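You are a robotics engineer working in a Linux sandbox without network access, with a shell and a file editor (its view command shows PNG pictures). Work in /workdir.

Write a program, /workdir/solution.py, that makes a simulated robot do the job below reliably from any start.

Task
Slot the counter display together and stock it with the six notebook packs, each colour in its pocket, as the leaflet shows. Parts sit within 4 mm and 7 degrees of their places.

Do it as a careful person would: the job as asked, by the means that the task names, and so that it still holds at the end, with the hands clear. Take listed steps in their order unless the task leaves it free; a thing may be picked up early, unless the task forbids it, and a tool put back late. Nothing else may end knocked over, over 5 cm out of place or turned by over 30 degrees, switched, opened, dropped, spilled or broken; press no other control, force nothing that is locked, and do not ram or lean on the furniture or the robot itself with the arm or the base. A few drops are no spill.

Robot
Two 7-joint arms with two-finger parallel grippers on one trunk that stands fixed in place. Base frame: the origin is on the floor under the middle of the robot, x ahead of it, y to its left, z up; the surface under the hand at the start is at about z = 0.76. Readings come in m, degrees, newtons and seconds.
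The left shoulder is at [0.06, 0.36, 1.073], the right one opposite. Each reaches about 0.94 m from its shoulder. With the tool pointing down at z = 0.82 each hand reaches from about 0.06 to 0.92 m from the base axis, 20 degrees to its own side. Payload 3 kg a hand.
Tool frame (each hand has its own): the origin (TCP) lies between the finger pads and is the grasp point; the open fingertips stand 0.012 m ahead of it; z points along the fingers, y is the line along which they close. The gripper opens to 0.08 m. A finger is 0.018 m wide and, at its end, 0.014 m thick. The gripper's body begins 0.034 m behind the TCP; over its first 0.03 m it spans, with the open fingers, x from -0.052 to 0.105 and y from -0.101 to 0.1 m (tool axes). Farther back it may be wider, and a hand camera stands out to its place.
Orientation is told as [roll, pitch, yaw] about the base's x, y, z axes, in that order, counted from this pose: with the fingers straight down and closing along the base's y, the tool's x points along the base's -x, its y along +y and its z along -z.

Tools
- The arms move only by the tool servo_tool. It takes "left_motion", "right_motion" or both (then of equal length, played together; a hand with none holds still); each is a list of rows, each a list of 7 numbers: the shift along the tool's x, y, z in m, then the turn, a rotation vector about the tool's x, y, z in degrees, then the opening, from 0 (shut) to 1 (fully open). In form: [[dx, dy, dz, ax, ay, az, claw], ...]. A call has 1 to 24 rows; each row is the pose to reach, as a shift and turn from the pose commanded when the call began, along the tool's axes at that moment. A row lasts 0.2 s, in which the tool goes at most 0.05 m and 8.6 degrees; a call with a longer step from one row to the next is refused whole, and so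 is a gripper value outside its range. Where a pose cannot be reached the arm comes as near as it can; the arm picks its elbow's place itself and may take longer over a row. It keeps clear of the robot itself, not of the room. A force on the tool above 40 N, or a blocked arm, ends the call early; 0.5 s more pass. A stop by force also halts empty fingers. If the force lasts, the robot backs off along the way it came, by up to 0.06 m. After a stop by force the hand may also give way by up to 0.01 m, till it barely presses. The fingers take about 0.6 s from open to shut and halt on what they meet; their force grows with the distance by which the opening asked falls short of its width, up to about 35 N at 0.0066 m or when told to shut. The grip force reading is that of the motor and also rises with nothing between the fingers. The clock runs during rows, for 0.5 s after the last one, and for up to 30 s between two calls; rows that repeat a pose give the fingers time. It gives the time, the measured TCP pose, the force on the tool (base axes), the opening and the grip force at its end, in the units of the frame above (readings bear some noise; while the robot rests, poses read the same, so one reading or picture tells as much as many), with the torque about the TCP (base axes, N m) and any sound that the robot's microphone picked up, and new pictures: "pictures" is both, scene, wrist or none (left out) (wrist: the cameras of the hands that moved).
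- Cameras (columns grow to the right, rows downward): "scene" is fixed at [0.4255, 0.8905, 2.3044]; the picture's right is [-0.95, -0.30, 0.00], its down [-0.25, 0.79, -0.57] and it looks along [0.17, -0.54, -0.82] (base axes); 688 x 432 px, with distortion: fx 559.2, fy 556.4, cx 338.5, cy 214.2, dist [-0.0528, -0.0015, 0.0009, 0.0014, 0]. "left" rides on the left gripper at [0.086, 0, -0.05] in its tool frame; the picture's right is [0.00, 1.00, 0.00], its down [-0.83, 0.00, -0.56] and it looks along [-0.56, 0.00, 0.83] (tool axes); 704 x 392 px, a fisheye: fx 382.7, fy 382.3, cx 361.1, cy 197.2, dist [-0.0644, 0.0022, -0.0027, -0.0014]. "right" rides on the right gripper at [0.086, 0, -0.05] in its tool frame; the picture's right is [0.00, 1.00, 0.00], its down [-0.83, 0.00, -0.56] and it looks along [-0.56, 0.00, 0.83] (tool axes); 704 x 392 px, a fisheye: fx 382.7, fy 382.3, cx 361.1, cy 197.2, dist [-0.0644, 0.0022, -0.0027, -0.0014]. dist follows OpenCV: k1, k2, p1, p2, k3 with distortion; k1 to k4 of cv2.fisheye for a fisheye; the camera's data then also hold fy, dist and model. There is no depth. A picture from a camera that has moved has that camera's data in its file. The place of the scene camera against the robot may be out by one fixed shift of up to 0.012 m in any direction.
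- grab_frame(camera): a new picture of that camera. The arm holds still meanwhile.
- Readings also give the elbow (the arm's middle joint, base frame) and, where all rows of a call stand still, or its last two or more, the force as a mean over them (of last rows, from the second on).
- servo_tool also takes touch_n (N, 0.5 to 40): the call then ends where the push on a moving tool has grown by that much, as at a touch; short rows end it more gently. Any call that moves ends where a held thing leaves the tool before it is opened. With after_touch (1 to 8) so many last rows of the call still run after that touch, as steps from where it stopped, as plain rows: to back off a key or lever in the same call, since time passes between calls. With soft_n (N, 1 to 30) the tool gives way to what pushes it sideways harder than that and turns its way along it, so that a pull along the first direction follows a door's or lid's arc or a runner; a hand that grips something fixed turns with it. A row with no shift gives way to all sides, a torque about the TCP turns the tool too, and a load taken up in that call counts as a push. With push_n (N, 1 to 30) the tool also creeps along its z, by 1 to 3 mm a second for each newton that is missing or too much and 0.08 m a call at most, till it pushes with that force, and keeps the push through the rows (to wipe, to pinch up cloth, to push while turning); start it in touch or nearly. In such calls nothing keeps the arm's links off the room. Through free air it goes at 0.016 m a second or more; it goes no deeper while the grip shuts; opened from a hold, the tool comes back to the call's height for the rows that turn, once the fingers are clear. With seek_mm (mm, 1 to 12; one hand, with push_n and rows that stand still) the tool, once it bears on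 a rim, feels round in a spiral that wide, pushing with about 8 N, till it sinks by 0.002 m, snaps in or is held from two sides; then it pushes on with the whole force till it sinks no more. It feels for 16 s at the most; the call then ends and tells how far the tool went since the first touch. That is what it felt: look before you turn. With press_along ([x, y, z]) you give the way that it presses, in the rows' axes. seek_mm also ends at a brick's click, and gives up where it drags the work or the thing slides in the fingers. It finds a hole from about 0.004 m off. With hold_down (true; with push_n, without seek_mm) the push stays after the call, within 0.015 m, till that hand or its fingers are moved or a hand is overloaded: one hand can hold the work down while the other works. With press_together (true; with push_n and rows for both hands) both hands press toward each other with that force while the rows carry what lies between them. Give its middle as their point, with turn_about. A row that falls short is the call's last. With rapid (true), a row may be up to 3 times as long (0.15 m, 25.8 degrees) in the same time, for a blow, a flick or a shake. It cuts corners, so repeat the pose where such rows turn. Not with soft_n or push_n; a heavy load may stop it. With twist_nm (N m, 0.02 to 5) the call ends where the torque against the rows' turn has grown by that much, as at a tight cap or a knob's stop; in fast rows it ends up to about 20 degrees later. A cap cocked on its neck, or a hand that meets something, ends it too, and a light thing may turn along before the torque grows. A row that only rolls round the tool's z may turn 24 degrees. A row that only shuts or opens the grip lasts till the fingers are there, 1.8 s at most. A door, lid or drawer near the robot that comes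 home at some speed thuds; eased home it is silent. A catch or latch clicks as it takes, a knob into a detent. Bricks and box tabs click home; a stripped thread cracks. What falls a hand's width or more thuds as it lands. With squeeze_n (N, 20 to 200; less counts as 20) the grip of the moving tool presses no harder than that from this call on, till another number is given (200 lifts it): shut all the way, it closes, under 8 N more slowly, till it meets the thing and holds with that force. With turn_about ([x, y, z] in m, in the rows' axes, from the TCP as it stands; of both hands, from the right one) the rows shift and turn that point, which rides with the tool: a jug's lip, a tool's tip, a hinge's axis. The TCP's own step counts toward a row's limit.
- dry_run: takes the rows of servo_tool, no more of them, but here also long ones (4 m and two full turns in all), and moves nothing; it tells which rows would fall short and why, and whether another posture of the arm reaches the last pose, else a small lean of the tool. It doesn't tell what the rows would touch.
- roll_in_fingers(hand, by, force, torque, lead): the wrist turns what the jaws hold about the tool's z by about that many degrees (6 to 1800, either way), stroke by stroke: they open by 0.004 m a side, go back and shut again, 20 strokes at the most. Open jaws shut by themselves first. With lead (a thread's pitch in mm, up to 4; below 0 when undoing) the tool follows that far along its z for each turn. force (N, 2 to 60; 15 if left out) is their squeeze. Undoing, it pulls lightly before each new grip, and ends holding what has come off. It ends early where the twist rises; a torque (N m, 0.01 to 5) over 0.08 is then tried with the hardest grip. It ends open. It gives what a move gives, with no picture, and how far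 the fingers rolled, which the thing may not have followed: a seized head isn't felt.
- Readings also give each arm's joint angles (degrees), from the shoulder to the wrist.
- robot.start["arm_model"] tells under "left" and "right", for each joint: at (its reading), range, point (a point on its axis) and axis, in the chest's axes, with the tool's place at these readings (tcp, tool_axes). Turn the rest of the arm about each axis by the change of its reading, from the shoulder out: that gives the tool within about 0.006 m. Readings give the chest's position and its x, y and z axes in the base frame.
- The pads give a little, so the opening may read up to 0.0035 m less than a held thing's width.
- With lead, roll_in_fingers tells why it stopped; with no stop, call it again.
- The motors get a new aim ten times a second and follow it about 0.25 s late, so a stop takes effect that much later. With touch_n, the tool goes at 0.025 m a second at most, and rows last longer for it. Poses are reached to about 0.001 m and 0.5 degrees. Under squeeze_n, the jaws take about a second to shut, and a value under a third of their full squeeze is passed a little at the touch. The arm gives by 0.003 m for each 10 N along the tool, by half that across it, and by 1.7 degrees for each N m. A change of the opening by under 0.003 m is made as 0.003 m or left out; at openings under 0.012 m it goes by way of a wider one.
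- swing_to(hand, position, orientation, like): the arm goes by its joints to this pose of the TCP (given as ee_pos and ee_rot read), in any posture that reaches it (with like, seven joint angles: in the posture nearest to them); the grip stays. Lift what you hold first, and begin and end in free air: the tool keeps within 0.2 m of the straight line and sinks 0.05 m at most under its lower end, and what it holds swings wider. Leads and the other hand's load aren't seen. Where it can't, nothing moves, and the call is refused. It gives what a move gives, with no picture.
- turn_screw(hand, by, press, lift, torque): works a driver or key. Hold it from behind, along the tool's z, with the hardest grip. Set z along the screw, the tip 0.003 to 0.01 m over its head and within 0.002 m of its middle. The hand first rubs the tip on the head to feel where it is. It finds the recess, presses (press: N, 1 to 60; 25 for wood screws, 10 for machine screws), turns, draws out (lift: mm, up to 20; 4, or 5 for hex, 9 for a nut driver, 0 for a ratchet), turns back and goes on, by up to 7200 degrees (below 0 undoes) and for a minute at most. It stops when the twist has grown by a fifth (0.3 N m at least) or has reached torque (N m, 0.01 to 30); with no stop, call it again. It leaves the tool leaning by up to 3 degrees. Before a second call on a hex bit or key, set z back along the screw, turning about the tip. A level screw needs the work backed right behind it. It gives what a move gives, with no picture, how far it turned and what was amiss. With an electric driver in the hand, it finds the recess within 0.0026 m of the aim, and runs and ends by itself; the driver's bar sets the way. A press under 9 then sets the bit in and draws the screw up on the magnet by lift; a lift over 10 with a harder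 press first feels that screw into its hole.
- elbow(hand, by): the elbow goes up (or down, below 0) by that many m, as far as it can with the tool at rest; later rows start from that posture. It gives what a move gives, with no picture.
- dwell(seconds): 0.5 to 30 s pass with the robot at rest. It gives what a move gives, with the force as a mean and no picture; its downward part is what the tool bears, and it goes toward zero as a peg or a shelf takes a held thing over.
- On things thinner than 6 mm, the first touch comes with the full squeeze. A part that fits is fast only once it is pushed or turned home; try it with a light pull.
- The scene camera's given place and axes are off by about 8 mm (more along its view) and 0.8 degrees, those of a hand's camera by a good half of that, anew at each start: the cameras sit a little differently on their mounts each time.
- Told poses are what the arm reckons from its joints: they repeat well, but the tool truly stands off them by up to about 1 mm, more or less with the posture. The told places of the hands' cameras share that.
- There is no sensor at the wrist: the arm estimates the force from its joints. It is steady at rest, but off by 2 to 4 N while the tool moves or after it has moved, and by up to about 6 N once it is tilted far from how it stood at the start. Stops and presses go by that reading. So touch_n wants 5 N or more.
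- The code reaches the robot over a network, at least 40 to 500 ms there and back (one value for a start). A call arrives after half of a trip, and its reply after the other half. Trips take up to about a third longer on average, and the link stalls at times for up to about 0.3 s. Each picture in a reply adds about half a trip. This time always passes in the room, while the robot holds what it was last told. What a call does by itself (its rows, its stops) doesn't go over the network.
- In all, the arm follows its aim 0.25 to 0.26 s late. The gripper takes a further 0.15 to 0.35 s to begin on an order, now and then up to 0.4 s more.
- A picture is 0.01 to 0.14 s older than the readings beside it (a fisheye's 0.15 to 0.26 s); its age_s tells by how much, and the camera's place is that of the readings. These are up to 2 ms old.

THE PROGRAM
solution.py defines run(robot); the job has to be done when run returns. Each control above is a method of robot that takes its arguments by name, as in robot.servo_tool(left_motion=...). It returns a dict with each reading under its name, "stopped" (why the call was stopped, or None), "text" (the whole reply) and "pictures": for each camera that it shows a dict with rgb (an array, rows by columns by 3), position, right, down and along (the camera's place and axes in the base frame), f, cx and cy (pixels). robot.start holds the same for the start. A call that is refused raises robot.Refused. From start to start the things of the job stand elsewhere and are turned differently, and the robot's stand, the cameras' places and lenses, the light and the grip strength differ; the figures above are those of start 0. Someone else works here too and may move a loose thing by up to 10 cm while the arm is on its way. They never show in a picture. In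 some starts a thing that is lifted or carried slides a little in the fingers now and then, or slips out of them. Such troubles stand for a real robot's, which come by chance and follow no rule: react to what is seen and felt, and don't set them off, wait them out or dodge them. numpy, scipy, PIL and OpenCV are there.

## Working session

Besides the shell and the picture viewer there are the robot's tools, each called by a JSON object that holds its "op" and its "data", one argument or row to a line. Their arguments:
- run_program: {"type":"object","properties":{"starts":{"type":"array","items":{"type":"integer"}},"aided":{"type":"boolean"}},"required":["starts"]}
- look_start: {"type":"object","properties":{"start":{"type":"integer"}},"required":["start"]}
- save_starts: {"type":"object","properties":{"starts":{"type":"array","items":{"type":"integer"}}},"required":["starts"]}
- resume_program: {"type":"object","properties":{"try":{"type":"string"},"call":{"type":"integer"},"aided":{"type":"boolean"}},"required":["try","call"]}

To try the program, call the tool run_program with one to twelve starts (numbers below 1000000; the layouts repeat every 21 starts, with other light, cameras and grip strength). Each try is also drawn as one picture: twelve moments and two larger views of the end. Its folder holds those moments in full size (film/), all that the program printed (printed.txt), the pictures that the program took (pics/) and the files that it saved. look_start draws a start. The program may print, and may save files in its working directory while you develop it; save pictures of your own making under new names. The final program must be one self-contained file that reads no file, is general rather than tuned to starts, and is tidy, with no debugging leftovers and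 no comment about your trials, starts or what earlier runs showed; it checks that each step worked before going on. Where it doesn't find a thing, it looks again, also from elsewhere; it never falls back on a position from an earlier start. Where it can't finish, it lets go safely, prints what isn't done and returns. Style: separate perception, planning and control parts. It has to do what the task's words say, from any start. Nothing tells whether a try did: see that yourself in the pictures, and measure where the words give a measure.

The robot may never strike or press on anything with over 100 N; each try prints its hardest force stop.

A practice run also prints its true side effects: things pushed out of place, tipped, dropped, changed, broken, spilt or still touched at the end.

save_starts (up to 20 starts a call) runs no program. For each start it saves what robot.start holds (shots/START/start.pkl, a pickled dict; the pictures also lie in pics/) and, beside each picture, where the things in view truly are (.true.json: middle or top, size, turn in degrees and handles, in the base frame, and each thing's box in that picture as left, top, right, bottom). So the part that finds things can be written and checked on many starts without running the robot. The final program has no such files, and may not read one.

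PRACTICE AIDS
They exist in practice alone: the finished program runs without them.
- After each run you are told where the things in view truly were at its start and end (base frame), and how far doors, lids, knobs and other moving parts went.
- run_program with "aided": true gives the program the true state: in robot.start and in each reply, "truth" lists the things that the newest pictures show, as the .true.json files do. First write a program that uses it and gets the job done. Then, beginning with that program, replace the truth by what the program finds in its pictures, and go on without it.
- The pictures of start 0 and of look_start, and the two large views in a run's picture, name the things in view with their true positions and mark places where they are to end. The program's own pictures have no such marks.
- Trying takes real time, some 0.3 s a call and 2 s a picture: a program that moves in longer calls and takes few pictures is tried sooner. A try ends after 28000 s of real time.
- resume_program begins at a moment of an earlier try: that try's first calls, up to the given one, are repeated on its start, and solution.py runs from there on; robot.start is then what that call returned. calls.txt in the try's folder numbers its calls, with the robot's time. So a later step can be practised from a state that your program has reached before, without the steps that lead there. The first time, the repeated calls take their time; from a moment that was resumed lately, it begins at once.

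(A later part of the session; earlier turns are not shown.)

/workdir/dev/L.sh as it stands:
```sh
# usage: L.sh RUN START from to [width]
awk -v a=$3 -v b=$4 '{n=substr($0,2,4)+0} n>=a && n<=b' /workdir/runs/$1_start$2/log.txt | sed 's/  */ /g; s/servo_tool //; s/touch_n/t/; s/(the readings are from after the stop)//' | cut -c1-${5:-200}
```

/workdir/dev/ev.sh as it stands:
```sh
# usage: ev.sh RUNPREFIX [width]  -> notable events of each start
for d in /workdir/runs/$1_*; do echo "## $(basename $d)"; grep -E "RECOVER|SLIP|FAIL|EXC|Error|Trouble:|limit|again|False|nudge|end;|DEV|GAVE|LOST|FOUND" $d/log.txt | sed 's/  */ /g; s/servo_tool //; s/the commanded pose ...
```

```bash
cd /workdir; cat dev/hooks.py; cat dev/tail.py; cat dev/lib.py; cat dev/pic.py; cat dev/sub.py
```

```text
class _Done(BaseException): pass
def _rel(tb, p): return _fmt(inverse(tb.display[0].pose) @ p.pose)
_wrap(Table, 'read', None, lambda s, c, r, views: (_log('read ->', r, *[f"\n      {g[0].kind} {_fmt(g[0].pose)} sup {support(views, g, s.scene()):.2f}" for g in s.groups], [p.name for p in s.racks[1][1:]]), _save('read', views, s.scene(), s.scene(), r is not None)))
_wrap(Table, 'calibrate', None, lambda s, c, r, views, groups: (_log('mounts', *[_d(np.eye(4), s.mounts[h]) for h in HANDS], 'plinth', _fmt(s.display[0].pose)), len(groups) == 1 and _save('calib', views, groups[0], s.scene())))
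_wrap(Table, 'confirm', lambda s, v, g, *a, **k: g[0].pose, lambda s, c, r, views, g, *a, **k: ((not r or gap_between(c, g[0].pose)[0] > 0.001) and _log('  confirm', g[0].kind, r, _d(c, g[0].pose), 'sup %.2f' % support(views, g, s.scene())), not r and _save('NOconfirm ' + g[0].kind, views, g, s.scene(), True)))
_wrap(Table, 'find_again', lambda s, v, g: g[0].pose, lambda s, c, r, views, g: (_log('  find_again', g[0].kind, r, _d(c, g[0].pose)), _save('again ' + g[0].kind, views, g, s.scene(), True)))
_wrap(Table, 'find_lost', lambda s, v, p, near: _dump(_S['job'], 'lost'), lambda s, c, r, views, p, near: (_log('  FOUND' if r else '  NOT FOUND', p.name, len(views), _fmt(p.pose), 'rel', _rel(s, p), 'sup %.2f' % support(views, [p], s.scene())), _save('lost ' + p.name, views, [p], s.scene(), True)))
_wrap(Table, 'measure_part', lambda s, v, p, *a, **k: p.pose, lambda s, c, r, views, p, *a, **k: (_log('  part', p.name, r, _d(c, p.pose), 'sup %.2f' % support(views, [p], s.scene())), _save('part ' + p.name, views, [p], s.scene(), not r)))
_wrap(Table, 'measure_held', lambda s, v, p, *a, **k: (p.pose, s.display[0].pose), lambda s, c, r, views, p, *a, **k: (_log('  held', r, 'moved', _d(c[0], p.pose), 'disp', _d(c[1], s.display[0].pose), 'rel', _rel(s, p), 'sup', *['%.2f' % support([v], [p], [*s.scene(), p]) for v in views]), _save('held ' + p.name, views, [p, *s.display], [*s.scene(), p], not r)))
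_wrap(Table, 'measure_offered', lambda s, v, p, *a, **k: p.pose, lambda s, c, r, views, p, *a, **k: (_log('  offered', r, 'moved', _d(c, p.pose), 'sup', *['%.2f' % support([v], [p], [*s.scene(), p]) for v in views]), _save('offered ' + p.name, views, [p], [*s.scene(), p], True)))
def _stage(name):
    def before(s, *a, **k):
        tag = name + (' ' + a[0].name if a else '')
        _S['stage'] = _S.get('stage', 0) + 1; _S['job'] = s
        _dump(s, tag); _log('=====', tag)
        if _S['stage'] > _CFG.get('stages', 99): raise _Done()
    _wrap(Job, name, before)
    f = getattr(Job, name)
    def g(s, *a, **k):
        _S['job'] = s
        if _CFG.get('skip') and name != _CFG['skip']: return
        _CFG['skip'] = None
        return f(s, *a, **k)
    setattr(Job, name, g)
for _n in ('survey', 'bring_plinth', 'calibrate', 'fit'): _stage(_n)
_wrap(Handling, 'close_on', None, lambda s, c, r, g, pl: _log(' close_on', g.part.name, g.hand, _fmt(g.grip @ DOWN), 'tool', _fmt(g.part.pose @ g.grip @ DOWN), r, 'w', s.arms.opening(g.hand)))
_wrap(Handling, 'lower', None, lambda s, c, r, h, d, *a: _log('  lower %.1f left %.1f' % (d * 1e3, r * 1e3)))
_wrap(Handling, 'drag', lambda s, g, h, t, n: _log(' drag', g.kind, h, len(t), _fmt(t[0] @ DOWN), _fmt(t[-1] @ DOWN)), lambda s, c, r, g, *a: _log(' dragged to', _fmt(g.pose)))
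_wrap(Job, 'carry_plinth', lambda s, g: _log(' turn from', _fmt(s.table.display[0].pose)), lambda s, c, r, *a: _log(' turned', r, _fmt(s.table.display[0].pose)))
_wrap(Handling, 'rise_and_see', lambda s, hands, b, place: _log('  expected', _fmt(place)))
_wrap(Arms, 'follow', None, lambda s, c, r, paths, **k: len(paths) > 1 and _log('  two hands', len(paths['left']), 'Q', s.state['left_joint angles'], s.state['right_joint angles'], 'F', s.force('left'), s.force('right'), 'miss', *['%.1f' % (1e3 * gap_between(s.tool(h), paths[h][-1])[0]) for h in HANDS]))
_wrap(Job, 'true_up', lambda s, st: _log(' TRUEUP', _rel(s.table, st.part)), lambda s, c, r, st: _log(' trued', _rel(s.table, st.part)))
_fs = fit_shifted
def fit_shifted(views, body, others):
    b = body.pose; _fs(views, body, others)
    if body.pose is not b: _log('  SHIFTED', body.kind, _d(b, body.pose))
_wrap(Job, 'slide_rack', lambda s, r, g: _log(' slide', r[0].kind, _d(r[0].pose, g)))
_wrap(Handling, 'nudge', lambda s, r, k: _log(' nudge', r.kind, _fmt(r.pose)))
_wrap(Handling, 'hand_over', lambda s, h, g: _log(' HANDOVER from', h))
_wrap(Handling, 'put_down', lambda s, h, p: _log(' put_down', s.held[h].part.name, _fmt(p)))
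_travel = Arms.travel
def _trav(s, hand, path, *a, **k):
    start = s.aim[hand]; q = s.state[hand + '_joint angles']
    try: return _travel(s, hand, path, *a, **k)
    except Trouble as e:
        w = Wrist(hand, path[-1])
        if 'lost what' not in str(e): _log('TRAVEL FAIL', hand, _fmt(start @ DOWN), '->', _fmt(path[-1] @ DOWN), 'at', _fmt(s.tool(hand) @ DOWN), 'q', q, '->', s.state[hand + '_joint angles'], 'wrist %.3f tw %.0f bend %.0f roll %.0f' % (w.stretch, w.twist, w.bend, w.roll), 'other', _fmt(s.tool(OTHER[hand]) @ DOWN), 'elbows', s.state['left_elbow'], s.state['right_elbow'], 'WHY', s.state['text'][:300].replace('\n', ' '))
        raise
Arms.travel = _trav
_wrap(Job, 'insert', None, lambda s, c, r, h, place: _log(' inserted, height %.1f drop %.1f' % (s.height_over(h, place) * 1e3, r * 1e3)))
_wrap(Arms, 'unwind', lambda s, h, t: (s.state[h + '_joint angles'], _S['t']), lambda s, c, r, h, t: _log('  unwind', h, c[0], '->', s.state[h + '_joint angles'], '%.1fs' % (_S['t'] - c[1])))
_ti = Trouble.__init__
def _tinit(s, *a): _ti(s, *a); _log('  Trouble:', *a)
Trouble.__init__ = _tinit
_wrap(Job, 'recover', lambda s, *a: _log('RECOVER'))
def _lose(s, part):
    if part not in s.lost:
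        _log('SLIP/LOST', part.name, _fmt(part.pose)); _S['robot'].grab_frame(camera='scene')
_wrap(Table, 'lose', _lose)
_wrap(Handling, 'lift_out', lambda s, h: _log(' lift', s.held[h].part.name, h))
if _CFG.get('goon'):
    _persist = Job.persist
    def _pers(s, action, *a):
        try: return _persist(s, action, *a)
        except Trouble as e:
            if not a: raise
            _log('GAVE UP on', a[0].name, e); _S['robot'].grab_frame(camera='scene')
            s.finish(); s.steps.remove(a[0]); s.table.lost = []
    Job.persist = _pers
if 'attempts' in _CFG: ATTEMPTS = _CFG['attempts']


# ---------------- DEV TAIL ----------------
import pickle as _pk, base64 as _b64, time as _tm, traceback as _tb, zlib as _zl
np.set_printoptions(precision=4, suppress=True, linewidth=220)
_CFG = __CFG__
_S = dict(n=0, t=0.0, truth={}, job=None, k=0, shots={})
def _log(*a):
    line = ' '.join(map(str, (f"[{_S['n']:4d} {_S['t']:6.1f}]", *a))); open('log.txt', 'a').write(line + '\n'); _S['last'] = line[-160:]
def _fmt(T):
    e = Rotation.from_matrix(T[:3, :3]).as_euler('xyz', degrees=True)
    return '(%.1f %.1f %.1f | %.2f %.2f %.2f)' % (*(T[:3, 3] * 1e3), *e)
def _d(a, b):
    s = pose_step(inverse(a) @ b)
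    return '(%.2f %.2f %.2f | %.2f %.2f %.2f)' % (*(s[:3] * 1e3), *s[3:])
class _Robot:
    def __init__(s, r): s.r = r; s.start = r.start; s.Refused = r.Refused; _S['t'] = r.start['time_s']
    def __getattr__(s, name):
        f = getattr(s.r, name)
        def g(**kw):
            _S['n'] += 1
            out = f(**kw); _S['t'] = out.get('time_s', _S['t'])
            if out.get('truth'): _S['truth'] = out['truth']
            if name != 'grab_frame':
                hs = [h for h in HANDS if h + '_motion' in kw or kw.get('hand') == h]
                snd = [l for l in out.get('text', '').split('\n') if 'sound' in l.lower() or 'heard' in l.lower() or 'fell short' in l.lower()]
                if 'push_n' in kw and _CFG.get('pushtext'): _log(out['text'][:400])
                if out.get('stopped') or snd or 'push_n' in kw or _CFG.get('verbose') or 'touch_n' in kw:
                    _log('   .', name, {k: v for k, v in kw.items() if 'motion' not in k}, 'STOP ' + str(out['stopped']).replace('the force on the tool changed by as much as was asked', 'touch').replace('stopped in ', '').replace("; the commanded pose now lies on the row's line, as far along as the tool got", '')[:_CFG.get('stoplen', 60)] if out.get('stopped') else '', *snd,
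                         *[f"{h[0]} {np.array(out[h + '_ee_pos'])} F{out[h + '_contact_force']} w{out[h + '_gripper_width']}" for h in hs])
            return out
        return g
def _overlay(view, bodies, scene, sc=1.5):
    im = cv2.resize(np.ascontiguousarray(view.rgb[:, :, ::-1]), None, fx=sc, fy=sc, interpolation=cv2.INTER_CUBIC)
    for l in outlines([view], bodies, scene, 300):
        for (u, v), o in zip(view.project(l.points), l.borne_out()):
            cv2.circle(im, (int(((u + .5) * sc - .5) * 16), int(((v + .5) * sc - .5) * 16)), 14, (0, 255, 0) if o else (255, 0, 255), -1, cv2.LINE_AA, 4)
    return np.ascontiguousarray(im[::-1, ::-1])
def _save(tag, views, bodies, scene, force=False):
    if not (_CFG.get('overlays') or force): return
    ims = [_overlay(v, bodies, scene, 1.5 if len(views) < 3 else 1) for v in views[:8]]
    nc = 1 if len(ims) < 3 else 2
    while len(ims) % nc: ims.append(ims[0] * 0)
    _S['k'] += 1
    cv2.imwrite(f"o{_S['n']:04d}_{_S['k']:03d}_{tag.replace(' ', '_')}.jpg", np.vstack([np.hstack(ims[i:i + nc]) for i in range(0, len(ims), nc)]))
def _wrap(cls, name, before=None, after=None):
    f = getattr(cls, name)
    def g(self, *a, **k):
        ctx = before(self, *a, **k) if before else None
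        r = f(self, *a, **k)
        if after: after(self, ctx, r, *a, **k)
        return r
    setattr(cls, name, g)
__HOOKS__
class _P(_pk.Pickler):
    def persistent_id(s, o):
        if isinstance(o, Shape): return 'S' + next((k for k, v in SHAPES.items() if v is o), 'post')
        if isinstance(o, _Robot): return 'R'
        if isinstance(o, type) and o.__name__ in globals() and globals()[o.__name__] is o and o.__module__ == __name__: return 'C' + o.__name__
        return None
    def reducer_override(s, o):
        if type(o).__module__ == __name__ and not isinstance(o, (type, Shape, _Robot)) and hasattr(o, '__dict__'):
            import copyreg
            return copyreg._reconstructor, (type(o), object, None), {k: v for k, v in o.__dict__.items() if k != 'state'}
        return NotImplemented
class _U(_pk.Unpickler):
    def persistent_load(s, i): return SHAPES[i[1:]] if i[0] == 'S' else _S['robot'] if i == 'R' else globals()[i[1:]]
def _dump(job, tag):
    with open(f"state_{_S['n']:04d}_{tag.replace(' ', '_')}.pkl", 'wb') as f: _P(f).dump(job)
_run = run
def run(robot):
    import io
    _S['robot'] = robot = _Robot(robot)
    if _CFG.get('state'):
        job = _U(io.BytesIO(_zl.decompress(_b64.b64decode(_CFG['state'])))).load()
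        for b in [*job.table.scene(), *job.table.lost, *(g.part for g in job.held.values())]: b.__dict__.setdefault('reversible', b.kind == 'post' or 'riser' in b.kind); b.__dict__.setdefault('misses', 0)
        job.arms.state = robot.start; _S['n'] = _CFG['call']
        def init(self, robot): self.__dict__.update(job.__dict__)
        Job.__init__ = init
    t = _tm.process_time()
    try: _run(robot)
    except _Done: _log('DEV STOP')
    except Exception: _log('EXC', '\n'.join(l for l in _tb.format_exc().split('\n') if ('File' in l and not l.endswith(' in g')) or l[:1] not in ' ')[-700:])
    print(_S.get('last', ''))
    _log('end; cpu %.0f' % (_tm.process_time() - t))
    if _CFG.get('shots'): _pk.dump(_S['shots'], open('shots.pkl', 'wb'))
import sys, pickle, time, glob
import numpy as np
np.set_printoptions(precision=4,suppress=True,linewidth=200)
src="".join(open(f).read() for f in sorted(glob.glob("/workdir/src/[a-e]*_*.py")))
exec(compile(src,'solution','exec'))
def mkview(p,mount=np.eye(4)):
    T=np.eye(4); T[:3,3],T[:3,:3]=p['ee']; far=pose((0,0,5))
    h=p['hand']; o='left' if h=='right' else 'right'
    return View(p,h,mount,{h:T,o:far},{h:p['width'],o:0.08})
def overlay(view,bodies,scene,sc=2,crop=None,match=True):
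    im=cv2.resize(np.ascontiguousarray(view.rgb[:,:,::-1]),None,fx=sc,fy=sc,interpolation=cv2.INTER_CUBIC)
    for l in outlines([view],bodies,scene,2000):
        px=view.project(l.points); ok=l.borne_out()
        for (u,v),o in zip(px,ok):
            cv2.circle(im,(int(((u+.5)*sc-.5)*16),int(((v+.5)*sc-.5)*16)),14,(0,255,0) if o else (255,0,255),-1,cv2.LINE_AA,4)
    return np.ascontiguousarray(im[::-1,::-1])
def mosaic(ims,nc,fn='/workdir/v/a.png'):
    ims=list(ims)
    while len(ims)%nc: ims.append(ims[0]*0)
    cv2.imwrite(fn,np.vstack([np.hstack(ims[i:i+nc]) for i in range(0,len(ims),nc)]))
def at(kind,contents,place):
    g=loaded(kind,contents); place_bodies(g,place); return g
import json, os
_CAM=np.eye(4); _CAM[:3,:3]=np.array([[0,1,0],[-0.829,0,-0.559],[-0.559,0,0.829]]).T; _CAM[:3,3]=[0.086,0,-0.05]; _CAM=rigid(_CAM)
class _U(pickle.Unpickler):
    def persistent_load(s,i): return SHAPES[i[1:]] if i[0]=='S' else None if i=='R' else globals()[i[1:]]
def rundir(run): return sorted(glob.glob(f'/workdir/runs/{run}*'))[0]
def load_state(run,call):
    fs=sorted(glob.glob(rundir(run)+'/state_*.pkl')); f=[x for x in fs if int(os.path.basename(x)[6:10])<=call][-1]
    return _U(open(f,'rb')).load()
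def picfile(run,call):
    d=rundir(run)
    files=sorted((f for f in glob.glob(d+'/pics/*.png') if not os.path.basename(f).startswith('000_')),key=lambda f:int(os.path.basename(f).split('_')[0]))
    grabs=[int(l.split()[0]) for l in open(d+'/calls.txt') if 'grab_frame' in l]
    n=min(len(files),len(grabs))
    return files[-n:][int(np.argmin([abs(g-call) for g in grabs[-n:]]))]
def view_of(run,call,mounts,width=0.08):
    f=picfile(run,call); p=json.load(open(f[:-4]+'.json')); p['rgb']=cv2.imread(f)[:,:,::-1].copy()
    h='left' if 'left' in os.path.basename(f) else 'right'; T=np.eye(4); T[:3,:3]=np.array([p['right'],p['down'],p['along']]).T; T[:3,3]=p['position']
    return View(p,h,mounts[h],{h:rigid(T)@inverse(_CAM),OTHER[h]:pose((0,0,5))},{h:width,OTHER[h]:0.08})
def fmt(T):
    e=Rotation.from_matrix(T[:3,:3]).as_euler('xyz',degrees=True); return '(%.1f %.1f %.1f | %.2f %.2f %.2f)'%(*(T[:3,3]*1e3),*e)
def dd(a,b):
    s=pose_step(inverse(a)@b); return '(%.2f %.2f %.2f | %.2f %.2f %.2f)'%(*(s[:3]*1e3),*s[3:])
def grabs(run,a,b): return [int(l.split()[0]) for l in open(rundir(run)+'/calls.txt') if 'grab_frame' in l and a<int(l.split()[0])<=b]
def stages(run): return [(int(os.path.basename(f)[6:10]),os.path.basename(f)[11:-4]) for f in sorted(glob.glob(rundir(run)+'/state_*.pkl'))]
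"""pic.py RUN out.png call [call ...]  -> montage of the pictures that these grab_frame calls took (wrist pictures turned upright)"""
import sys, glob, os, cv2, numpy as np
run, out, calls = sys.argv[1], sys.argv[2], [int(c) for c in sys.argv[3:]]
d = glob.glob(f'/workdir/runs/{run}*')[0]
files = sorted((f for f in glob.glob(d + '/pics/*.png') if not os.path.basename(f).startswith('000_')), key=lambda f: int(os.path.basename(f).split('_')[0]))
grabs = [int(l.split()[0]) for l in open(d + '/calls.txt') if 'grab_frame' in l]
n = min(len(files), len(grabs)); files, grabs = files[-n:], grabs[-n:]
ims = []
for c in calls:
    i = int(np.argmin([abs(g - c) for g in grabs])); im = cv2.imread(files[i]); print(grabs[i], files[i])
    if 'scene' not in files[i]: im = np.ascontiguousarray(im[::-1, ::-1])
    ims.append(cv2.resize(im, (704, 392)))
nc = 1 if len(ims) == 1 else 2
while len(ims) % nc: ims.append(ims[0] * 0)
cv2.imwrite(out, np.vstack([np.hstack(ims[i:i + nc]) for i in range(0, len(ims), nc)]))
T='/workdir/src/bc_table.py'
A,B,S,C,D,J=['/workdir/src/'+n+'.py' for n in ('a_model','b_perception','bb_search','c_planning','d_control','e_job')]
def sub(f, a, b):
    s=open(f).read(); assert s.count(a)==1, (f,a,s.count(a)); open(f,'w').write(s.replace(a,b))
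def between(f, a, b, new):
    s=open(f).read(); assert s.count(a)==1,(a,s.count(a)); i=s.index(a); j=s.index(b,i) if b else len(s); open(f,'w').write(s[:i]+new+s[j:])
```

```bash
cd /workdir; bash dev/ev.sh 038 190; tail -20 runs/038_start48/log.txt | cut -c1-220
```

```text
## 038_start32
[ 56 140.9] nudge tall riser (586.1 -307.5 760.0 | -0.00 0.00 67.35)
[ 109 264.2] . {} STOP row 6 (right hand): the force on the tool passed its limit at 40 N (the readings are from after the stop); the commanded l [0.5644 0.0274 0.7881] F[2.1, 1.2, 0.7] w0.0
[ 113 270.4] Trouble: the right hand fell short of its goal
[ 113 270.4] TRAVEL FAIL right (378.9 -211.4 855.4 | -0.10 0.20 5.10) -> (425.3 -113.2 987.9 | 0.00 0.00 25.00) at (412.1 -139.5 987.7 | -0.20 0.10 19.50) q [34.4, -5.1, -10.0, 164.8, -2.5, 
[ 125 303.7] . {} STOP row 6 (right hand): the force on the tool passed its limit at 44 N (the readings are from after the stop); the commanded l [0.5524 0.0384 0.7873] F[0.4, 0.0, 2.6] w0.0
[ 141 343.7] . {} STOP row 6 (right hand): the force on the tool passed its limit at 48 N (the readings are from after the stop); the commanded l [0.5393 0.0456 0.7876] F[-0.7, -0.8, 2.1] w0
[ 157 384.2] . {} STOP row 10 (right hand): the force on the tool passed its limit at 40 N (the readings are from after the stop); the commande l [0.5022 0.0598 0.7868] F[-1.5, 1.3, 2.0] w0.
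[ 174 429.1] . {} STOP row 6 (right hand): the force on the tool passed its limit at 40 N (the readings are from after the stop); the commanded l [0.5134 0.0448 0.7863] F[1.3, 2.0, 2.0] w0.0
[1012 1990.9] end; cpu 165
## 038_start35
[ 58 148.3] nudge tall riser (559.6 -311.2 760.0 | -0.00 0.00 108.72)
[ 535 1075.3] Trouble: the right hand has lost what it held
[ 535 1075.3] RECOVER
[ 535 1075.3] SLIP/LOST tall riser (581.5 -339.3 965.5 | 0.19 0.40 106.17)
[ 553 1101.3] FOUND tall riser 4 (599.8 -355.2 810.6 | 90.28 -71.20 27.79) rel (405.5 78.0 50.6 | 90.28 -71.20 117.55) sup 0.89
[ 597 1192.9] Trouble: the right hand was stopped in row 7 (right hand): the held thing left the tool; 
[ 597 1192.9] TRAVEL FAIL right (716.7 -319.8 907.3 | -0.17 -0.03 87.76) -> (716.9 -319.8 942.3 | -0.06 -0.03 87.76) at (717.2 -320.0 941.9 | -0.30 -0.10 87.70) q [128.3, -60.7, -108.0, 97.9
[ 597 1192.9] RECOVER
[ 598 1194.1] Trouble: the right hand has lost what it held
[ 598 1194.1] RECOVER
[ 598 1194.1] SLIP/LOST blue pack (717.7 -319.8 800.9 | 0.30 0.10 -92.30)
[ 614 1221.3] FOUND blue pack 4 (718.7 -318.7 766.9 | 0.40 -0.07 -92.10) rel (370.6 196.0 6.9 | 0.40 -0.07 -2.39) sup 0.78
[ 823 1596.4] Trouble: the right hand has lost what it held
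[ 823 1596.4] RECOVER
[ 823 1596.4] SLIP/LOST post (660.4 26.3 832.3 | 6.39 5.73 2.53)
[ 841 1630.0] FOUND post 4 (729.4 -21.1 767.0 | 90.00 0.00 142.55) rel (72.3 209.9 7.0 | 90.00 0.00 -127.56) sup 0.94
[ 841 1630.0] nudge post (729.4 -21.1 767.0 | 90.00 0.00 142.55)
[ 863 1684.6] Trouble: the left hand has lost what it held
[ 863 1684.6] RECOVER
[ 863 1684.6] SLIP/LOST post (734.8 34.4 802.0 | 89.80 0.40 142.60)
[ 881 1721.1] FOUND post 4 (891.8 239.3 767.0 | 52.55 -90.00 0.00) rel (-187.7 372.8 7.0 | 142.45 -90.00 0.00) sup 0.93
[1009 1963.7] Trouble: the header does not go in
[1009 1963.7] RECOVER
[1039 2020.5] Trouble: the header does not go in
[1039 2020.5] RECOVER
[1070 2079.0] Trouble: the header does not go in
[1070 2079.0] RECOVER
[1097 2132.8] Trouble: the header does not go in
[1097 2132.8] RECOVER
[1129 2190.5] Trouble: the header does not go in
[1129 2190.5] RECOVER
[1154 2240.0] Trouble: the header does not go in
[1154 2240.0] RECOVER
[1188 2299.5] Trouble: the header does not go in
[1194 2321.7] end; cpu 212
## 038_start42
[ 81 230.9] . {} STOP row 6 (right hand): the force on the tool passed its limit at 40 N (the readings are from after the stop); the commanded l [0.4713 0.0917 0.7866] F[-0.9, -0.6, -1.5] w0
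[ 98 281.1] . {} STOP row 16 (right hand): the force on the tool passed its limit at 40 N (the readings are from after the stop); the commande l [0.4086 0.0726 0.7858] F[-0.2, 0.0, -0.2] w0.
[ 146 424.1] . {} STOP row 6 (right hand): the force on the tool passed its limit at 40 N (the readings are from after the stop); the commanded l [0.4888 0.093 0.7846] F[-0.9, 1.9, 0.3] w0.0
[ 161 465.3] . {} STOP row 4 (left hand): the force on the tool passed its limit at 40 N (the readings are from after the stop); the commanded l [0.4884 0.0942 0.786 ] F[2.1, 2.6, -1.0] w0.0
[ 370 967.4] Trouble: the left hand has lost what it held
[ 370 967.4] RECOVER
[ 370 967.4] SLIP/LOST low board (627.7 264.5 791.2 | -0.10 0.00 -90.90)
[ 388 1001.8] FOUND low board 4 (626.3 265.9 766.5 | 0.08 0.06 -91.15) rel (-318.6 99.6 6.5 | 0.08 0.06 0.50) sup 0.89
[ 528 1311.1] Trouble: the left hand has lost what it held
[ 528 1311.1] RECOVER
[ 528 1311.1] SLIP/LOST low riser (473.5 243.9 955.8 | 0.10 -0.20 51.00)
[ 547 1347.5] FOUND low riser 4 (416.3 307.6 760.0 | 0.00 -0.00 58.62) rel (-353.9 -110.5 0.0 | -0.00 -0.00 150.48) sup 0.91
[ 864 2006.8] Trouble: the right hand fell short of its goal
[ 864 2006.8] TRAVEL FAIL right (587.1 4.5 995.7 | 0.10 10.90 178.70) -> (576.1 4.9 1052.7 | 0.10 10.90 178.70) at (578.3 4.7 1040.9 | 0.10 10.90 178.70) q [44.0, 16.4, -8.6, 111.0, -6.0, 44
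[ 941 2187.7] end; cpu 159
## 038_start44
[ 95 247.7] . {} STOP row 10 (left hand): the force on the tool passed its limit at 40 N (the readings are from after the stop); the commanded l [0.4043 0.0819 0.7867] F[-0.2, -0.3, 0.3] w0.
[ 110 293.8] . {} STOP row 6 (left hand): the force on the tool passed its limit at 40 N (the readings are from after the stop); the commanded l [0.4057 0.0589 0.7848] F[0.8, 0.2, 0.8] w0.0 
[ 126 340.9] . {} STOP row 8 (right hand): the force on the tool passed its limit at 40 N (the readings are from after the stop); the commanded l [0.5772 0.0327 0.7872] F[0.4, 1.2, 0.6] w0.0
[ 292 724.1] Trouble: the left hand has lost what it held
[ 292 724.1] RECOVER
[ 292 724.1] SLIP/LOST panel (702.0 -21.8 949.7 | 0.90 -0.60 132.60)
[ 294 725.3] Trouble: the left hand was stopped in row 1 (left hand): the held thing left the tool; 
[ 294 725.3] TRAVEL FAIL left (666.0 20.3 1075.3 | -0.90 0.60 -47.40) -> (666.7 20.4 1115.3 | -0.90 0.60 -47.40) at (666.1 20.4 1085.7 | -0.90 0.60 -47.40) q [24.8, 27.5, 5.6, 79.4, -1.9, 74
[ 294 725.3] RECOVER
[ 312 762.6] FOUND panel 4 (620.7 60.4 827.3 | 0.48 76.56 125.61) rel (-119.6 109.5 67.3 | 0.48 76.56 -144.97) sup 0.80
[ 358 842.5] Trouble: the left hand has lost what it held
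[ 358 842.5] RECOVER
[ 358 842.5] SLIP/LOST price board (531.8 280.1 800.8 | 0.20 0.20 -95.60)
[ 377 871.5] FOUND price board 4 (531.9 284.1 765.6 | -0.19 0.00 -95.55) rel (-343.3 22.9 5.6 | -0.19 0.00 -6.18) sup 0.91
[ 531 1141.8] Trouble: the left hand has lost what it held
[ 531 1141.8] RECOVER
[ 531 1141.8] SLIP/LOST low riser (440.6 371.2 795.4 | -0.20 0.10 89.60)
[ 549 1174.8] FOUND low riser 4 (441.1 368.7 760.0 | -0.00 0.00 89.94) rel (-429.5 -68.3 -0.0 | -0.00 -0.00 179.36) sup 0.86
[ 857 1734.8] Trouble: the right hand was stopped in row 13 (right hand): the held thing left the tool; 
[ 857 1734.8] TRAVEL FAIL right (649.5 -451.3 924.0 | -0.06 -0.15 89.11) -> (539.2 -115.4 1088.0 | -0.00 -0.00 90.54) at (563.3 -186.3 1087.9 | -0.00 0.10 90.30) q [103.0, -80.1, -88.4, 110.
[ 857 1734.8] RECOVER
[ 858 1735.9] Trouble: the right hand has lost what it held
[ 858 1735.9] RECOVER
[ 858 1735.9] SLIP/LOST purple pack (539.6 -116.2 965.8 | -0.00 -0.20 -89.80)
[ 875 1762.8] FOUND purple pack 4 (611.1 -282.0 800.3 | -89.99 0.43 -147.79) rel (222.8 94.2 40.3 | -89.99 0.43 -58.45) sup 0.80
[ 875 1762.8] nudge pack (611.1 -282.0 800.3 | -89.99 0.43 -147.79)
[ 875 1762.8] Trouble: the purple pack cannot be gripped where it is
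[ 875 1762.8] RECOVER
[ 879 1774.5] nudge pack (611.1 -282.0 800.3 | -89.99 0.43 -147.79)
[ 879 1774.5] Trouble: the purple pack cannot be gripped where it is
[ 879 1774.5] RECOVER
[ 879 1774.5] nudge pack (611.1 -282.0 800.3 | -89.99 0.43 -147.79)
[ 879 1774.5] Trouble: the purple pack cannot be gripped where it is
[ 879 1774.5] RECOVER
[ 879 1774.5] nudge pack (611.1 -282.0 800.3 | -89.99 0.43 -147.79)
[ 879 1774.5] Trouble: the purple pack cannot be gripped where it is
[ 879 1774.5] RECOVER
[ 879 1774.5] nudge pack (611.1 -282.0 800.3 | -89.99 0.43 -147.79)
[ 879 1774.5] Trouble: the purple pack cannot be gripped where it is
[ 881 1782.3] end; cpu 152
## 038_start47
[ 44 108.6] nudge low riser (592.9 -221.7 760.0 | -0.00 -0.00 64.10)
[ 92 226.1] . {} STOP row 4 (left hand): the force on the tool passed its limit at 40 N (the readings are from after the stop); the commanded l [0.4672 0.1652 0.7848] F[-4.7, 0.0, -0.6] w0.0
[ 122 305.4] . {} STOP row 7 (left hand): the force on the tool passed its limit at 40 N (the readings are from after the stop); the commanded l [0.4815 0.1447 0.7852] F[-1.1, -3.0, -2.6] w0
[ 136 341.0] . {} STOP row 4 (left hand): the force on the tool passed its limit at 40 N (the readings are from after the stop); the commanded l [0.4715 0.1448 0.7866] F[-1.6, 2.2, -0.3] w0.
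[ 401 835.2] Trouble: the price board does not go in
[ 401 835.2] RECOVER
[ 497 996.3] Trouble: the price board has slid in the fingers
[ 497 996.3] RECOVER
[ 598 1171.3] Trouble: the price board has slid in the fingers
[ 598 1171.3] RECOVER
[ 719 1369.5] confirm plinth False (0.00 0.00 0.00 | 0.00 0.00 0.00) sup 0.34
[ 721 1373.6] find_again plinth True (0.25 -2.35 0.00 | 0.00 -0.00 -0.25)
[ 811 1494.2] Trouble: the low board has slid in the fingers
[ 811 1494.2] RECOVER
[ 932 1674.1] Trouble: the low board has slid in the fingers
[ 932 1674.1] RECOVER
[1038 1835.3] Trouble: the low board has slid in the fingers
[1038 1835.3] RECOVER
[1127 1978.1] Trouble: the low board has slid in the fingers
[1127 1978.1] RECOVER
[1246 2172.6] Trouble: the low board does not go in
[1246 2172.6] RECOVER
[1289 2247.4] confirm plinth False (0.00 0.00 0.00 | 0.00 0.00 0.00) sup 0.16
[1291 2251.6] find_again plinth True (-15.22 -3.11 0.00 | 0.00 0.00 -0.83)
[1372 2354.0] Trouble: the low board has slid in the fingers
[1372 2354.0] RECOVER
[1455 2485.6] confirm plinth False (0.00 0.00 0.00 | 0.00 0.00 0.00) sup 0.18
[1457 2489.8] find_again plinth True (-19.91 0.31 0.00 | 0.00 -0.00 0.86)
[1476 2509.6] Trouble: the low board has slid in the fingers
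[1484 2531.8] end; cpu 173
## 038_start48
[ 85 195.5] . {} STOP row 6 (right hand): the force on the tool passed its limit at 40 N (the readings are from after the stop); the commanded l [0.5299 0.0296 0.7859] F[0.5, 0.3, -0.5] w0.0
[ 115 279.9] EXC 1, in bring_plinth
ValueError: Non-positive determinant (left-handed or null coordinate frame) in rotation matrix 0: [[ 0.1264 0. -0.992 ]
[ 115 279.9] end; cpu 69
[ 105  243.2]  turn from (475.0 -100.0 760.0 | -0.00 -0.00 -93.36)
[ 107  261.5]   confirm tall riser True (-3.19 0.48 -0.00 | -0.00 -0.00 0.17) sup 0.91
[ 110  268.7]    . servo_tool {'touch_n': 8.0}  r [ 0.5652 -0.407   0.7916] F[-1.2, -0.1, 1.6] w0.0411
[ 113  272.3]  close_on tall riser right (-15.0 0.0 32.0 | 0.00 0.00 0.00) tool (564.6 -407.7 792.0 | -0.00 -0.00 90.17) True w 0.0296
[ 113  272.3]  lift tall riser right
[ 114  274.3]  HANDOVER from right
[ 115  279.9] EXC 1, in bring_plinth
  File "solution.py", line 2581, in carry_plinth
  File "solution.py", line 2539, in clear_away
  File "solution.py", line 2407, in pick
  File "solution.py", line 2379, in hand_over
  File "solution.py", line 2213, in go
  File "solution.py", line 1504, in route
  File "solution.py", line 1504, in <genexpr>
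  File "solution.py", line 1434, in leg
  File "solution.py", line 80, in gap_between
  File "solution.py", line 49, in pose_step
  File "scipy/spatial/transform/_rotation.pyx", line 1143, in scipy.spatial.transform._rotation.Rotation.from_matrix
ValueError: Non-positive determinant (left-handed or null coordinate frame) in rotation matrix 0: [[ 0.1264  0.     -0.992 ]
[ 115  279.9] end; cpu 69
```

```bash
cd /workdir; bash dev/L.sh 038 47 170 420 210 | head -150
```

```text
[ 175 435.3] mounts (3.18 -7.69 16.83 | -0.03 0.11 -0.31) (-1.38 -1.34 1.99 | -0.55 -0.35 0.15) plinth (515.9 -0.4 760.0 | -0.00 -0.00 -88.50)
[ 175 435.3] ===== fit panel
[ 177 441.8] confirm board rack True (2.72 -1.16 -0.00 | 0.00 0.00 0.22) sup 0.82
[ 177 441.8] part panel True (-0.02 0.50 0.00 | 0.25 0.00 -0.01) sup 0.89
[ 180 450.7] . {'t': 8.0} l [0.796 0.2878 0.8911] F[-1.5, -1.2, -1.3] w0.0152
[ 185 456.2] close_on panel left (56.7 0.0 125.0 | 0.00 0.00 -180.00) tool (796.2 288.0 891.0 | 0.00 0.00 98.83) True w 0.004
[ 185 456.2] lift panel left
[ 193 478.0] held True moved (0.23 0.89 0.36 | 0.13 -0.35 -0.10) disp (0.02 0.00 0.03 | 0.04 0.00 -0.02) rel (-111.7 -10.4 72.3 | 0.22 2.19 90.07) sup 0.72 0.79
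[ 195 482.5] . {'t': 8} l [0.5651 0.1107 0.9142] F[0.4, -0.2, -2.9] w0.004
[ 197 482.5] held True moved (0.10 1.00 -0.75 | 0.27 0.08 -0.26) disp (0.01 0.02 0.02 | 0.05 -0.03 0.00) rel (-110.1 -10.2 31.8 | -0.01 2.58 89.92) sup 0.93 0.72
[ 202 490.8] . {'t': 6} l [0.5647 0.1109 0.8991] F[-0.4, -0.4, -2.7] w0.004
[ 202 490.8] lower 15.9 left -0.5
[ 204 494.6] . {'t': 8.0} STOP row 9 (left hand): touch l [0.5592 0.1106 0.8939] F[-1.8, -1.6, 1.4] w0.004
[ 204 494.6] lower 9.0 left 4.3
[ 204 494.6] inserted, height 0.8 drop 0.0
[ 209 499.5] part panel True (0.22 0.06 -0.39 | 0.01 -0.25 -0.05) sup 0.83
[ 209 499.5] ===== fit panel
[ 212 509.1] part panel True (-0.12 0.23 0.00 | 0.12 -0.00 0.02) sup 0.79
[ 215 517.5] . {'t': 8.0} l [0.8355 0.2943 0.89 ] F[-1.7, 0.0, -1.0] w0.0149
[ 219 521.8] close_on panel left (56.7 0.0 125.0 | 0.00 0.00 -180.00) tool (835.4 294.8 891.0 | 0.00 0.00 98.60) True w 0.004
[ 219 521.8] lift panel left
[ 227 541.8] held True moved (0.52 0.80 0.40 | 0.13 -0.39 -0.23) disp (-0.02 0.01 -0.00 | 0.07 -0.09 0.02) rel (0.5 -10.1 74.8 | 0.12 2.28 89.97) sup 0.83 0.69
[ 229 546.7] . {'t': 8} l [0.5677 0.0014 0.9163] F[-1.8, -0.2, -1.8] w0.004
[ 231 546.7] held True moved (0.56 0.29 0.34 | 0.05 0.05 0.12) disp (0.01 0.01 0.01 | 0.02 -0.03 0.00) rel (-0.1 -9.2 34.7 | -0.02 2.28 90.36) sup 0.81 0.83
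[ 237 551.5] held True moved (0.46 0.71 -0.29 | 0.13 -0.12 -0.08) disp (0.06 -0.01 -0.03 | -0.00 -0.01 -0.01) rel (-0.9 -10.4 33.7 | 0.34 2.54 89.66) sup 0.84 0.78
[ 243 556.2] held True moved (-0.01 0.31 0.49 | -0.02 0.08 0.11) disp (0.01 -0.00 -0.01 | 0.01 -0.03 0.01) rel (0.4 -10.5 34.6 | -0.09 2.73 90.22) sup 0.77 0.77
[ 248 563.2] . {'t': 6} STOP row 8 (left hand): touch l [0.5669 0.001 0.912 ] F[-0.4, -2.3, -3.0] w0.004
[ 248 563.2] lower 15.9 left 13.8
[ 250 571.2] . {'t': 6} l [0.567 0.0005 0.8976] F[-0.1, -0.1, 0.1] w0.004
[ 250 571.2] lower 13.2 left -0.6
[ 252 575.1] . {'t': 8.0} STOP row 9 (left hand): touch l [0.562 0. 0.8938] F[0.3, -1.6, -1.8] w0.004
[ 252 575.1] lower 9.1 left 5.6
[ 252 575.1] inserted, height 2.1 drop 0.0
[ 257 579.9] part panel True (0.25 0.07 -0.27 | -0.06 -0.07 -0.19) sup 0.81
[ 257 579.9] ===== fit panel
[ 257 579.9] slide board rack (0.00 -75.00 0.00 | 0.00 0.00 0.00)
[ 260 588.2] confirm tall riser True (-0.22 1.05 -0.00 | -0.00 -0.00 -0.07) sup 0.68
[ 263 596.1] . {'t': 8.0} l [0.5162 0.3112 0.7919] F[0.0, -1.1, 0.4] w0.0406
[ 266 599.4] close_on tall riser left (0.0 0.0 32.0 | 0.00 0.00 0.00) tool (514.8 311.0 792.0 | -0.00 -0.00 -0.07) True w 0.0295
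[ 266 599.4] lift tall riser left
[ 267 601.4] put_down tall riser (465.0 434.9 760.0 | 0.00 0.00 90.00)
[ 269 609.3] . {'t': 8.0} l [0.4654 0.4351 0.7918] F[-0.6, -1.0, 2.9] w0.0298
[ 269 609.3] lower 37.0 left 2.4
[ 274 616.9] confirm board rack True (1.90 -1.16 0.00 | 0.00 0.00 -0.06) sup 0.85
[ 274 616.9] part price board True (0.07 0.52 0.00 | 0.69 0.00 0.02) sup 0.81
[ 277 623.8] . {'t': 8.0} l [0.6297 0.3102 0.8101] F[1.8, -0.3, -1.5] w0.0152
[ 279 626.1] close_on price board left (0.0 0.0 44.0 | 0.00 0.00 -180.00) tool (629.5 309.8 810.0 | 0.00 0.00 98.62) True w 0.0037
[ 282 632.2] expected (694.2 321.3 760.0 | -0.00 -0.00 -81.26)
[ 288 645.7] confirm board rack True (-0.76 -1.32 -0.00 | -0.00 -0.00 -0.45) sup 0.84
[ 288 645.7] part panel True (0.06 0.05 0.00 | 0.06 0.00 0.08) sup 0.87
[ 291 654.3] . {'t': 8.0} l [0.8029 0.2905 0.8899] F[-1.7, -1.9, -1.6] w0.0152
[ 296 659.5] close_on panel left (56.7 0.0 125.0 | 0.00 0.00 -180.00) tool (802.2 289.9 891.0 | 0.00 0.00 98.91) True w 0.004
[ 296 659.5] lift panel left
[ 307 681.9] held True moved (0.14 0.87 0.65 | 0.17 -0.58 -0.06) disp (0.09 0.00 -0.03 | 0.05 -0.14 0.02) rel (109.2 -10.4 73.5 | 0.21 1.98 89.47) sup 0.69 0.73
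[ 309 686.9] . {'t': 8} l [ 0.5715 -0.1081 0.9151] F[0.2, -2.4, -3.2] w0.004
[ 311 686.9] held True moved (0.29 0.25 0.10 | -0.01 -0.08 0.16) disp (0.13 -0.03 0.05 | -0.01 -0.10 0.02) rel (109.7 -9.9 33.8 | -0.10 2.43 90.23) sup 0.73 0.81
[ 316 693.8] . {'t': 6} STOP row 7 (left hand): touch l [ 0.5705 -0.1087 0.9126] F[1.4, -0.5, -1.5] w0.004
[ 316 693.8] lower 16.8 left 14.4
[ 318 701.7] . {'t': 6} STOP row 12 (left hand): touch l [ 0.5705 -0.1088 0.9008] F[-0.5, -2.9, -0.1] w0.004
[ 318 701.7] lower 13.4 left 2.6
[ 320 706.4] . {'t': 8.0} STOP row 13 (left hand): touch l [ 0.5656 -0.1093 0.894 ] F[1.1, -0.1, -2.8] w0.004
[ 320 706.4] lower 13.5 left 5.7
[ 320 706.4] inserted, height 2.2 drop 0.0
[ 325 711.0] part panel True (-1.06 -0.21 -0.15 | -0.16 0.47 -0.19) sup 0.55
[ 325 711.0] ===== fit price board
[ 328 716.7] confirm board rack True (-0.48 0.93 0.00 | -0.00 -0.00 0.05) sup 0.84
[ 328 716.7] part price board True (0.13 -0.25 -0.00 | -0.35 0.00 0.00) sup 0.91
[ 331 723.6] . {'t': 8.0} l [0.5476 0.369 0.8097] F[-1.3, -1.6, -1.5] w0.0152
[ 336 728.6] close_on price board left (-68.0 0.0 44.0 | 0.00 0.00 0.00) tool (548.1 369.2 810.0 | 0.00 0.00 -81.53) True w 0.0034
[ 336 728.6] lift price board left
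[ 341 736.3] confirm plinth True (-0.60 1.09 -0.00 | 0.00 0.00 0.17) sup 0.67
[ 341 736.3] held True moved (0.18 0.31 0.32 | -0.10 -0.24 -0.02) disp (0.02 -0.03 0.02 | -0.07 -0.00 -0.01) rel (1.0 -67.7 117.0 | 0.07 -0.54 0.10) sup 0.59 0.92
[ 343 741.4] . {'t': 8} l [0.4476 0.0661 0.8807] F[-1.3, -2.3, -0.9] w0.0034
[ 345 741.4] held True moved (0.32 0.10 0.04 | -0.04 0.22 -0.10) disp (-0.04 -0.21 -0.47 | -0.32 0.12 -0.04) rel (0.4 -67.2 76.9 | 0.58 0.06 -0.02) sup 0.19 0.91
[ 350 749.4] . {'t': 8} STOP row 13 (left hand): touch l [0.4487 0.0668 0.862 ] F[-1.2, -0.3, -1.1] w0.0034
[ 350 749.4] lower 53.6 left 35.8
[ 351 754.4] . {'push_n': 7, 'press_along': [0.0069812602979615525, 0.00523583623467443, 0.99996192328687]} l [0.4492 0.0676 0.8601] F[-1.9, 2.0, 6.9] w0.0034
[ 354 756.2] held True moved (2.58 0.46 6.08 | -0.03 -4.63 -0.01) disp (0.06 -0.04 0.06 | -0.13 -0.02 0.01) rel (2.3 -66.6 117.2 | -0.31 -4.24 0.25) sup 0.57 0.87
[ 356 760.9] . {'t': 8} l [0.4474 0.0659 0.8786] F[-1.3, -1.7, -0.1] w0.0034
[ 358 760.9] held True moved (0.42 0.29 0.45 | -0.08 0.16 -0.17) disp (0.00 -0.04 0.23 | -0.18 -0.02 -0.02) rel (0.6 -68.2 75.5 | 0.20 0.12 -0.36) sup 0.62 0.89
[ 363 769.9] . {'t': 8} STOP row 17 (left hand): touch l [0.4466 0.0681 0.8552] F[-0.8, 2.6, 0.4] w0.0034
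[ 363 769.9] lower 53.2 left 29.7
[ 364 774.9] . {'push_n': 7, 'press_along': [-0.07845909572784496, 0.0034798909018566165, 0.9969112601715762]} l [0.4469 0.0691 0.8459] F[-2.8, 6.5, 4.2] w0.0034
[ 365 776.5] . {'t': 8} STOP row 5 (left hand): touch l [0.4472 0.0692 0.8456] F[-1.4, 0.9, 4.9] w0.0034
[ 365 776.5] lower 20.4 left 20.1
[ 366 781.6] . {'push_n': 7, 'press_along': [-0.08193850863004093, 0.0034789137047612703, 0.9966313149620172]} l [0.4473 0.0696 0.8437] F[-1.9, 3.4, 6.5] w0.0034
[ 369 783.8] confirm plinth True (1.79 -0.09 -0.23 | 0.18 0.02 0.26) sup 0.67
[ 369 783.8] held True moved (4.78 0.01 11.06 | -0.09 -8.23 -0.11) disp (0.01 -0.04 0.05 | -0.14 0.02 0.01) rel (-0.6 -68.3 123.4 | -0.04 -8.05 -0.25) sup 0.49 0.89
[ 371 788.8] . {'t': 8} l [0.4474 0.0639 0.8777] F[-1.3, -1.7, -0.9] w0.0034
[ 373 788.8] held True moved (-1.15 0.42 -1.58 | -0.12 -0.23 -0.07) disp (0.02 -0.06 0.14 | -0.12 0.00 -0.02) rel (-0.8 -67.4 74.3 | -0.01 -0.36 -0.17) sup 0.79 0.90
[ 379 793.5] held True moved (-0.06 0.30 0.24 | -0.08 0.09 -0.10) disp (0.01 -0.05 0.08 | -0.09 0.00 -0.01) rel (-0.3 -65.9 74.6 | -0.09 -0.27 -0.06) sup 0.71 0.90
[ 384 801.3] . {'t': 8} STOP row 12 (left hand): touch l [0.4493 0.0632 0.861 ] F[-0.2, 0.2, 0.0] w0.0034
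[ 384 801.3] lower 52.6 left 35.2
[ 385 806.4] . {'push_n': 7, 'press_along': [-0.2198462043528375, 0.0034052510364242505, 0.9755286006555776]} l [0.45 0.0641 0.8596] F[0.3, 1.6, 7.6] w0.0034
[ 388 808.3] held True moved (3.02 0.28 6.27 | -0.05 -4.46 -0.08) disp (0.06 -0.04 0.08 | -0.07 -0.02 -0.02) rel (1.8 -65.4 117.4 | -0.08 -4.20 0.03) sup 0.79 0.81
[ 390 813.1] . {'t': 8} l [0.4466 0.0621 0.8777] F[-0.7, -1.7, -0.6] w0.0034
[ 392 813.1] held True moved (-0.04 0.33 -0.37 | -0.13 -0.09 -0.15) disp (0.04 -0.01 0.05 | -0.05 -0.02 0.00) rel (0.5 -67.7 75.1 | -0.28 -0.10 -0.04) sup 0.77 0.87
[ 397 821.2] . {'t': 8} STOP row 13 (left hand): touch l [0.4466 0.0636 0.8591] F[-0.6, -0.2, -0.6] w0.0034
[ 397 821.2] lower 39.9 left 20.4
[ 398 826.2] . {'push_n': 7, 'press_along': [-0.297374874077786, -0.001666371106020026, 0.9547593453193104]} l [0.4469 0.0646 0.8474] F[-2.8, 7.4, 8.2] w0.0034
[ 399 828.0] . {'t': 8} STOP row 6 (left hand): touch l [0.4467 0.065 0.847 ] F[-0.8, -0.1, 3.7] w0.0034
[ 399 828.0] lower 8.7 left 8.3
[ 400 833.0] . {'push_n': 7, 'press_along': [-0.29070219359825245, 0.005009841319536579, 0.9568004682937385]} l [0.4472 0.0651 0.8455] F[-2.2, 3.2, 7.7] w0.0034
[ 401 835.2] Trouble: the price board does not go in
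[ 401 835.2] RECOVER
[ 403 837.5] ===== fit price board
[ 403 837.5] HANDOVER from left
[ 408 848.3] offered True moved (3.60 -0.42 8.98 | -0.29 -5.76 0.09) sup 0.93 0.71
[ 411 850.6] offered True moved (0.69 -0.36 -3.31 | -0.76 -0.91 -0.04) sup 0.81 0.75
[ 414 859.1] . {'t': 8.0} r [ 0.6802 -0.0631 1.0752] F[0.8, -1.1, -0.1] w0.0149
[ 416 861.2] close_on price board right (99.0 0.0 33.0 | -0.00 90.00 0.00) tool (680.3 -63.2 1075.7 | -1.01 49.80 -90.92) True w 0.004
[ 419 868.4] HANDOVER from right
```

```bash
cd /workdir; python dev/pic.py 038_start47 v/a.png 310 311 324 325 340 341; ls runs/038_start47 | head -30; cat runs/038_start47/printed.txt | head
```

```text
310 /workdir/runs/038_start47/pics/354_right.png
311 /workdir/runs/038_start47/pics/355_left.png
324 /workdir/runs/038_start47/pics/369_left.png
325 /workdir/runs/038_start47/pics/370_right.png
340 /workdir/runs/038_start47/pics/386_right.png
341 /workdir/runs/038_start47/pics/387_left.png
calls.txt
film
film.png
log.txt
o0408_001_offered_price_board.jpg
o0411_002_offered_price_board.jpg
o0425_003_offered_price_board.jpg
o0504_004_offered_price_board.jpg
o0518_005_offered_price_board.jpg
o0606_006_offered_price_board.jpg
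o0622_007_offered_price_board.jpg
o0719_008_NOconfirm_plinth.jpg
o0721_009_again_plinth.jpg
o0820_010_offered_low_board.jpg
o0837_011_offered_low_board.jpg
o0840_012_offered_low_board.jpg
o0940_013_offered_low_board.jpg
o0957_014_offered_low_board.jpg
o1045_015_offered_low_board.jpg
o1059_016_offered_low_board.jpg
o1134_017_offered_low_board.jpg
o1151_018_offered_low_board.jpg
o1254_019_offered_low_board.jpg
o1257_020_offered_low_board.jpg
o1272_021_offered_low_board.jpg
o1289_022_NOconfirm_plinth.jpg
o1291_023_again_plinth.jpg
o1379_024_offered_low_board.jpg
o1393_025_offered_low_board.jpg
o1455_026_NOconfirm_plinth.jpg
Trying again: the price board does not go in.
solution.py:2974: UserWarning: Gimbal lock detected. Setting third angle to zero since it is not possible to uniquely determine all angles.
  if after: after(self, ctx, r, *a, **k)
Trying again: the price board has slid in the fingers.
Trying again: the price board has slid in the fingers.
Trying again: the low board has slid in the fingers.
Trying again: the low board has slid in the fingers.
Trying again: the low board has slid in the fingers.
Trying again: the low board has slid in the fingers.
Trying again: the low board does not go in.
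```

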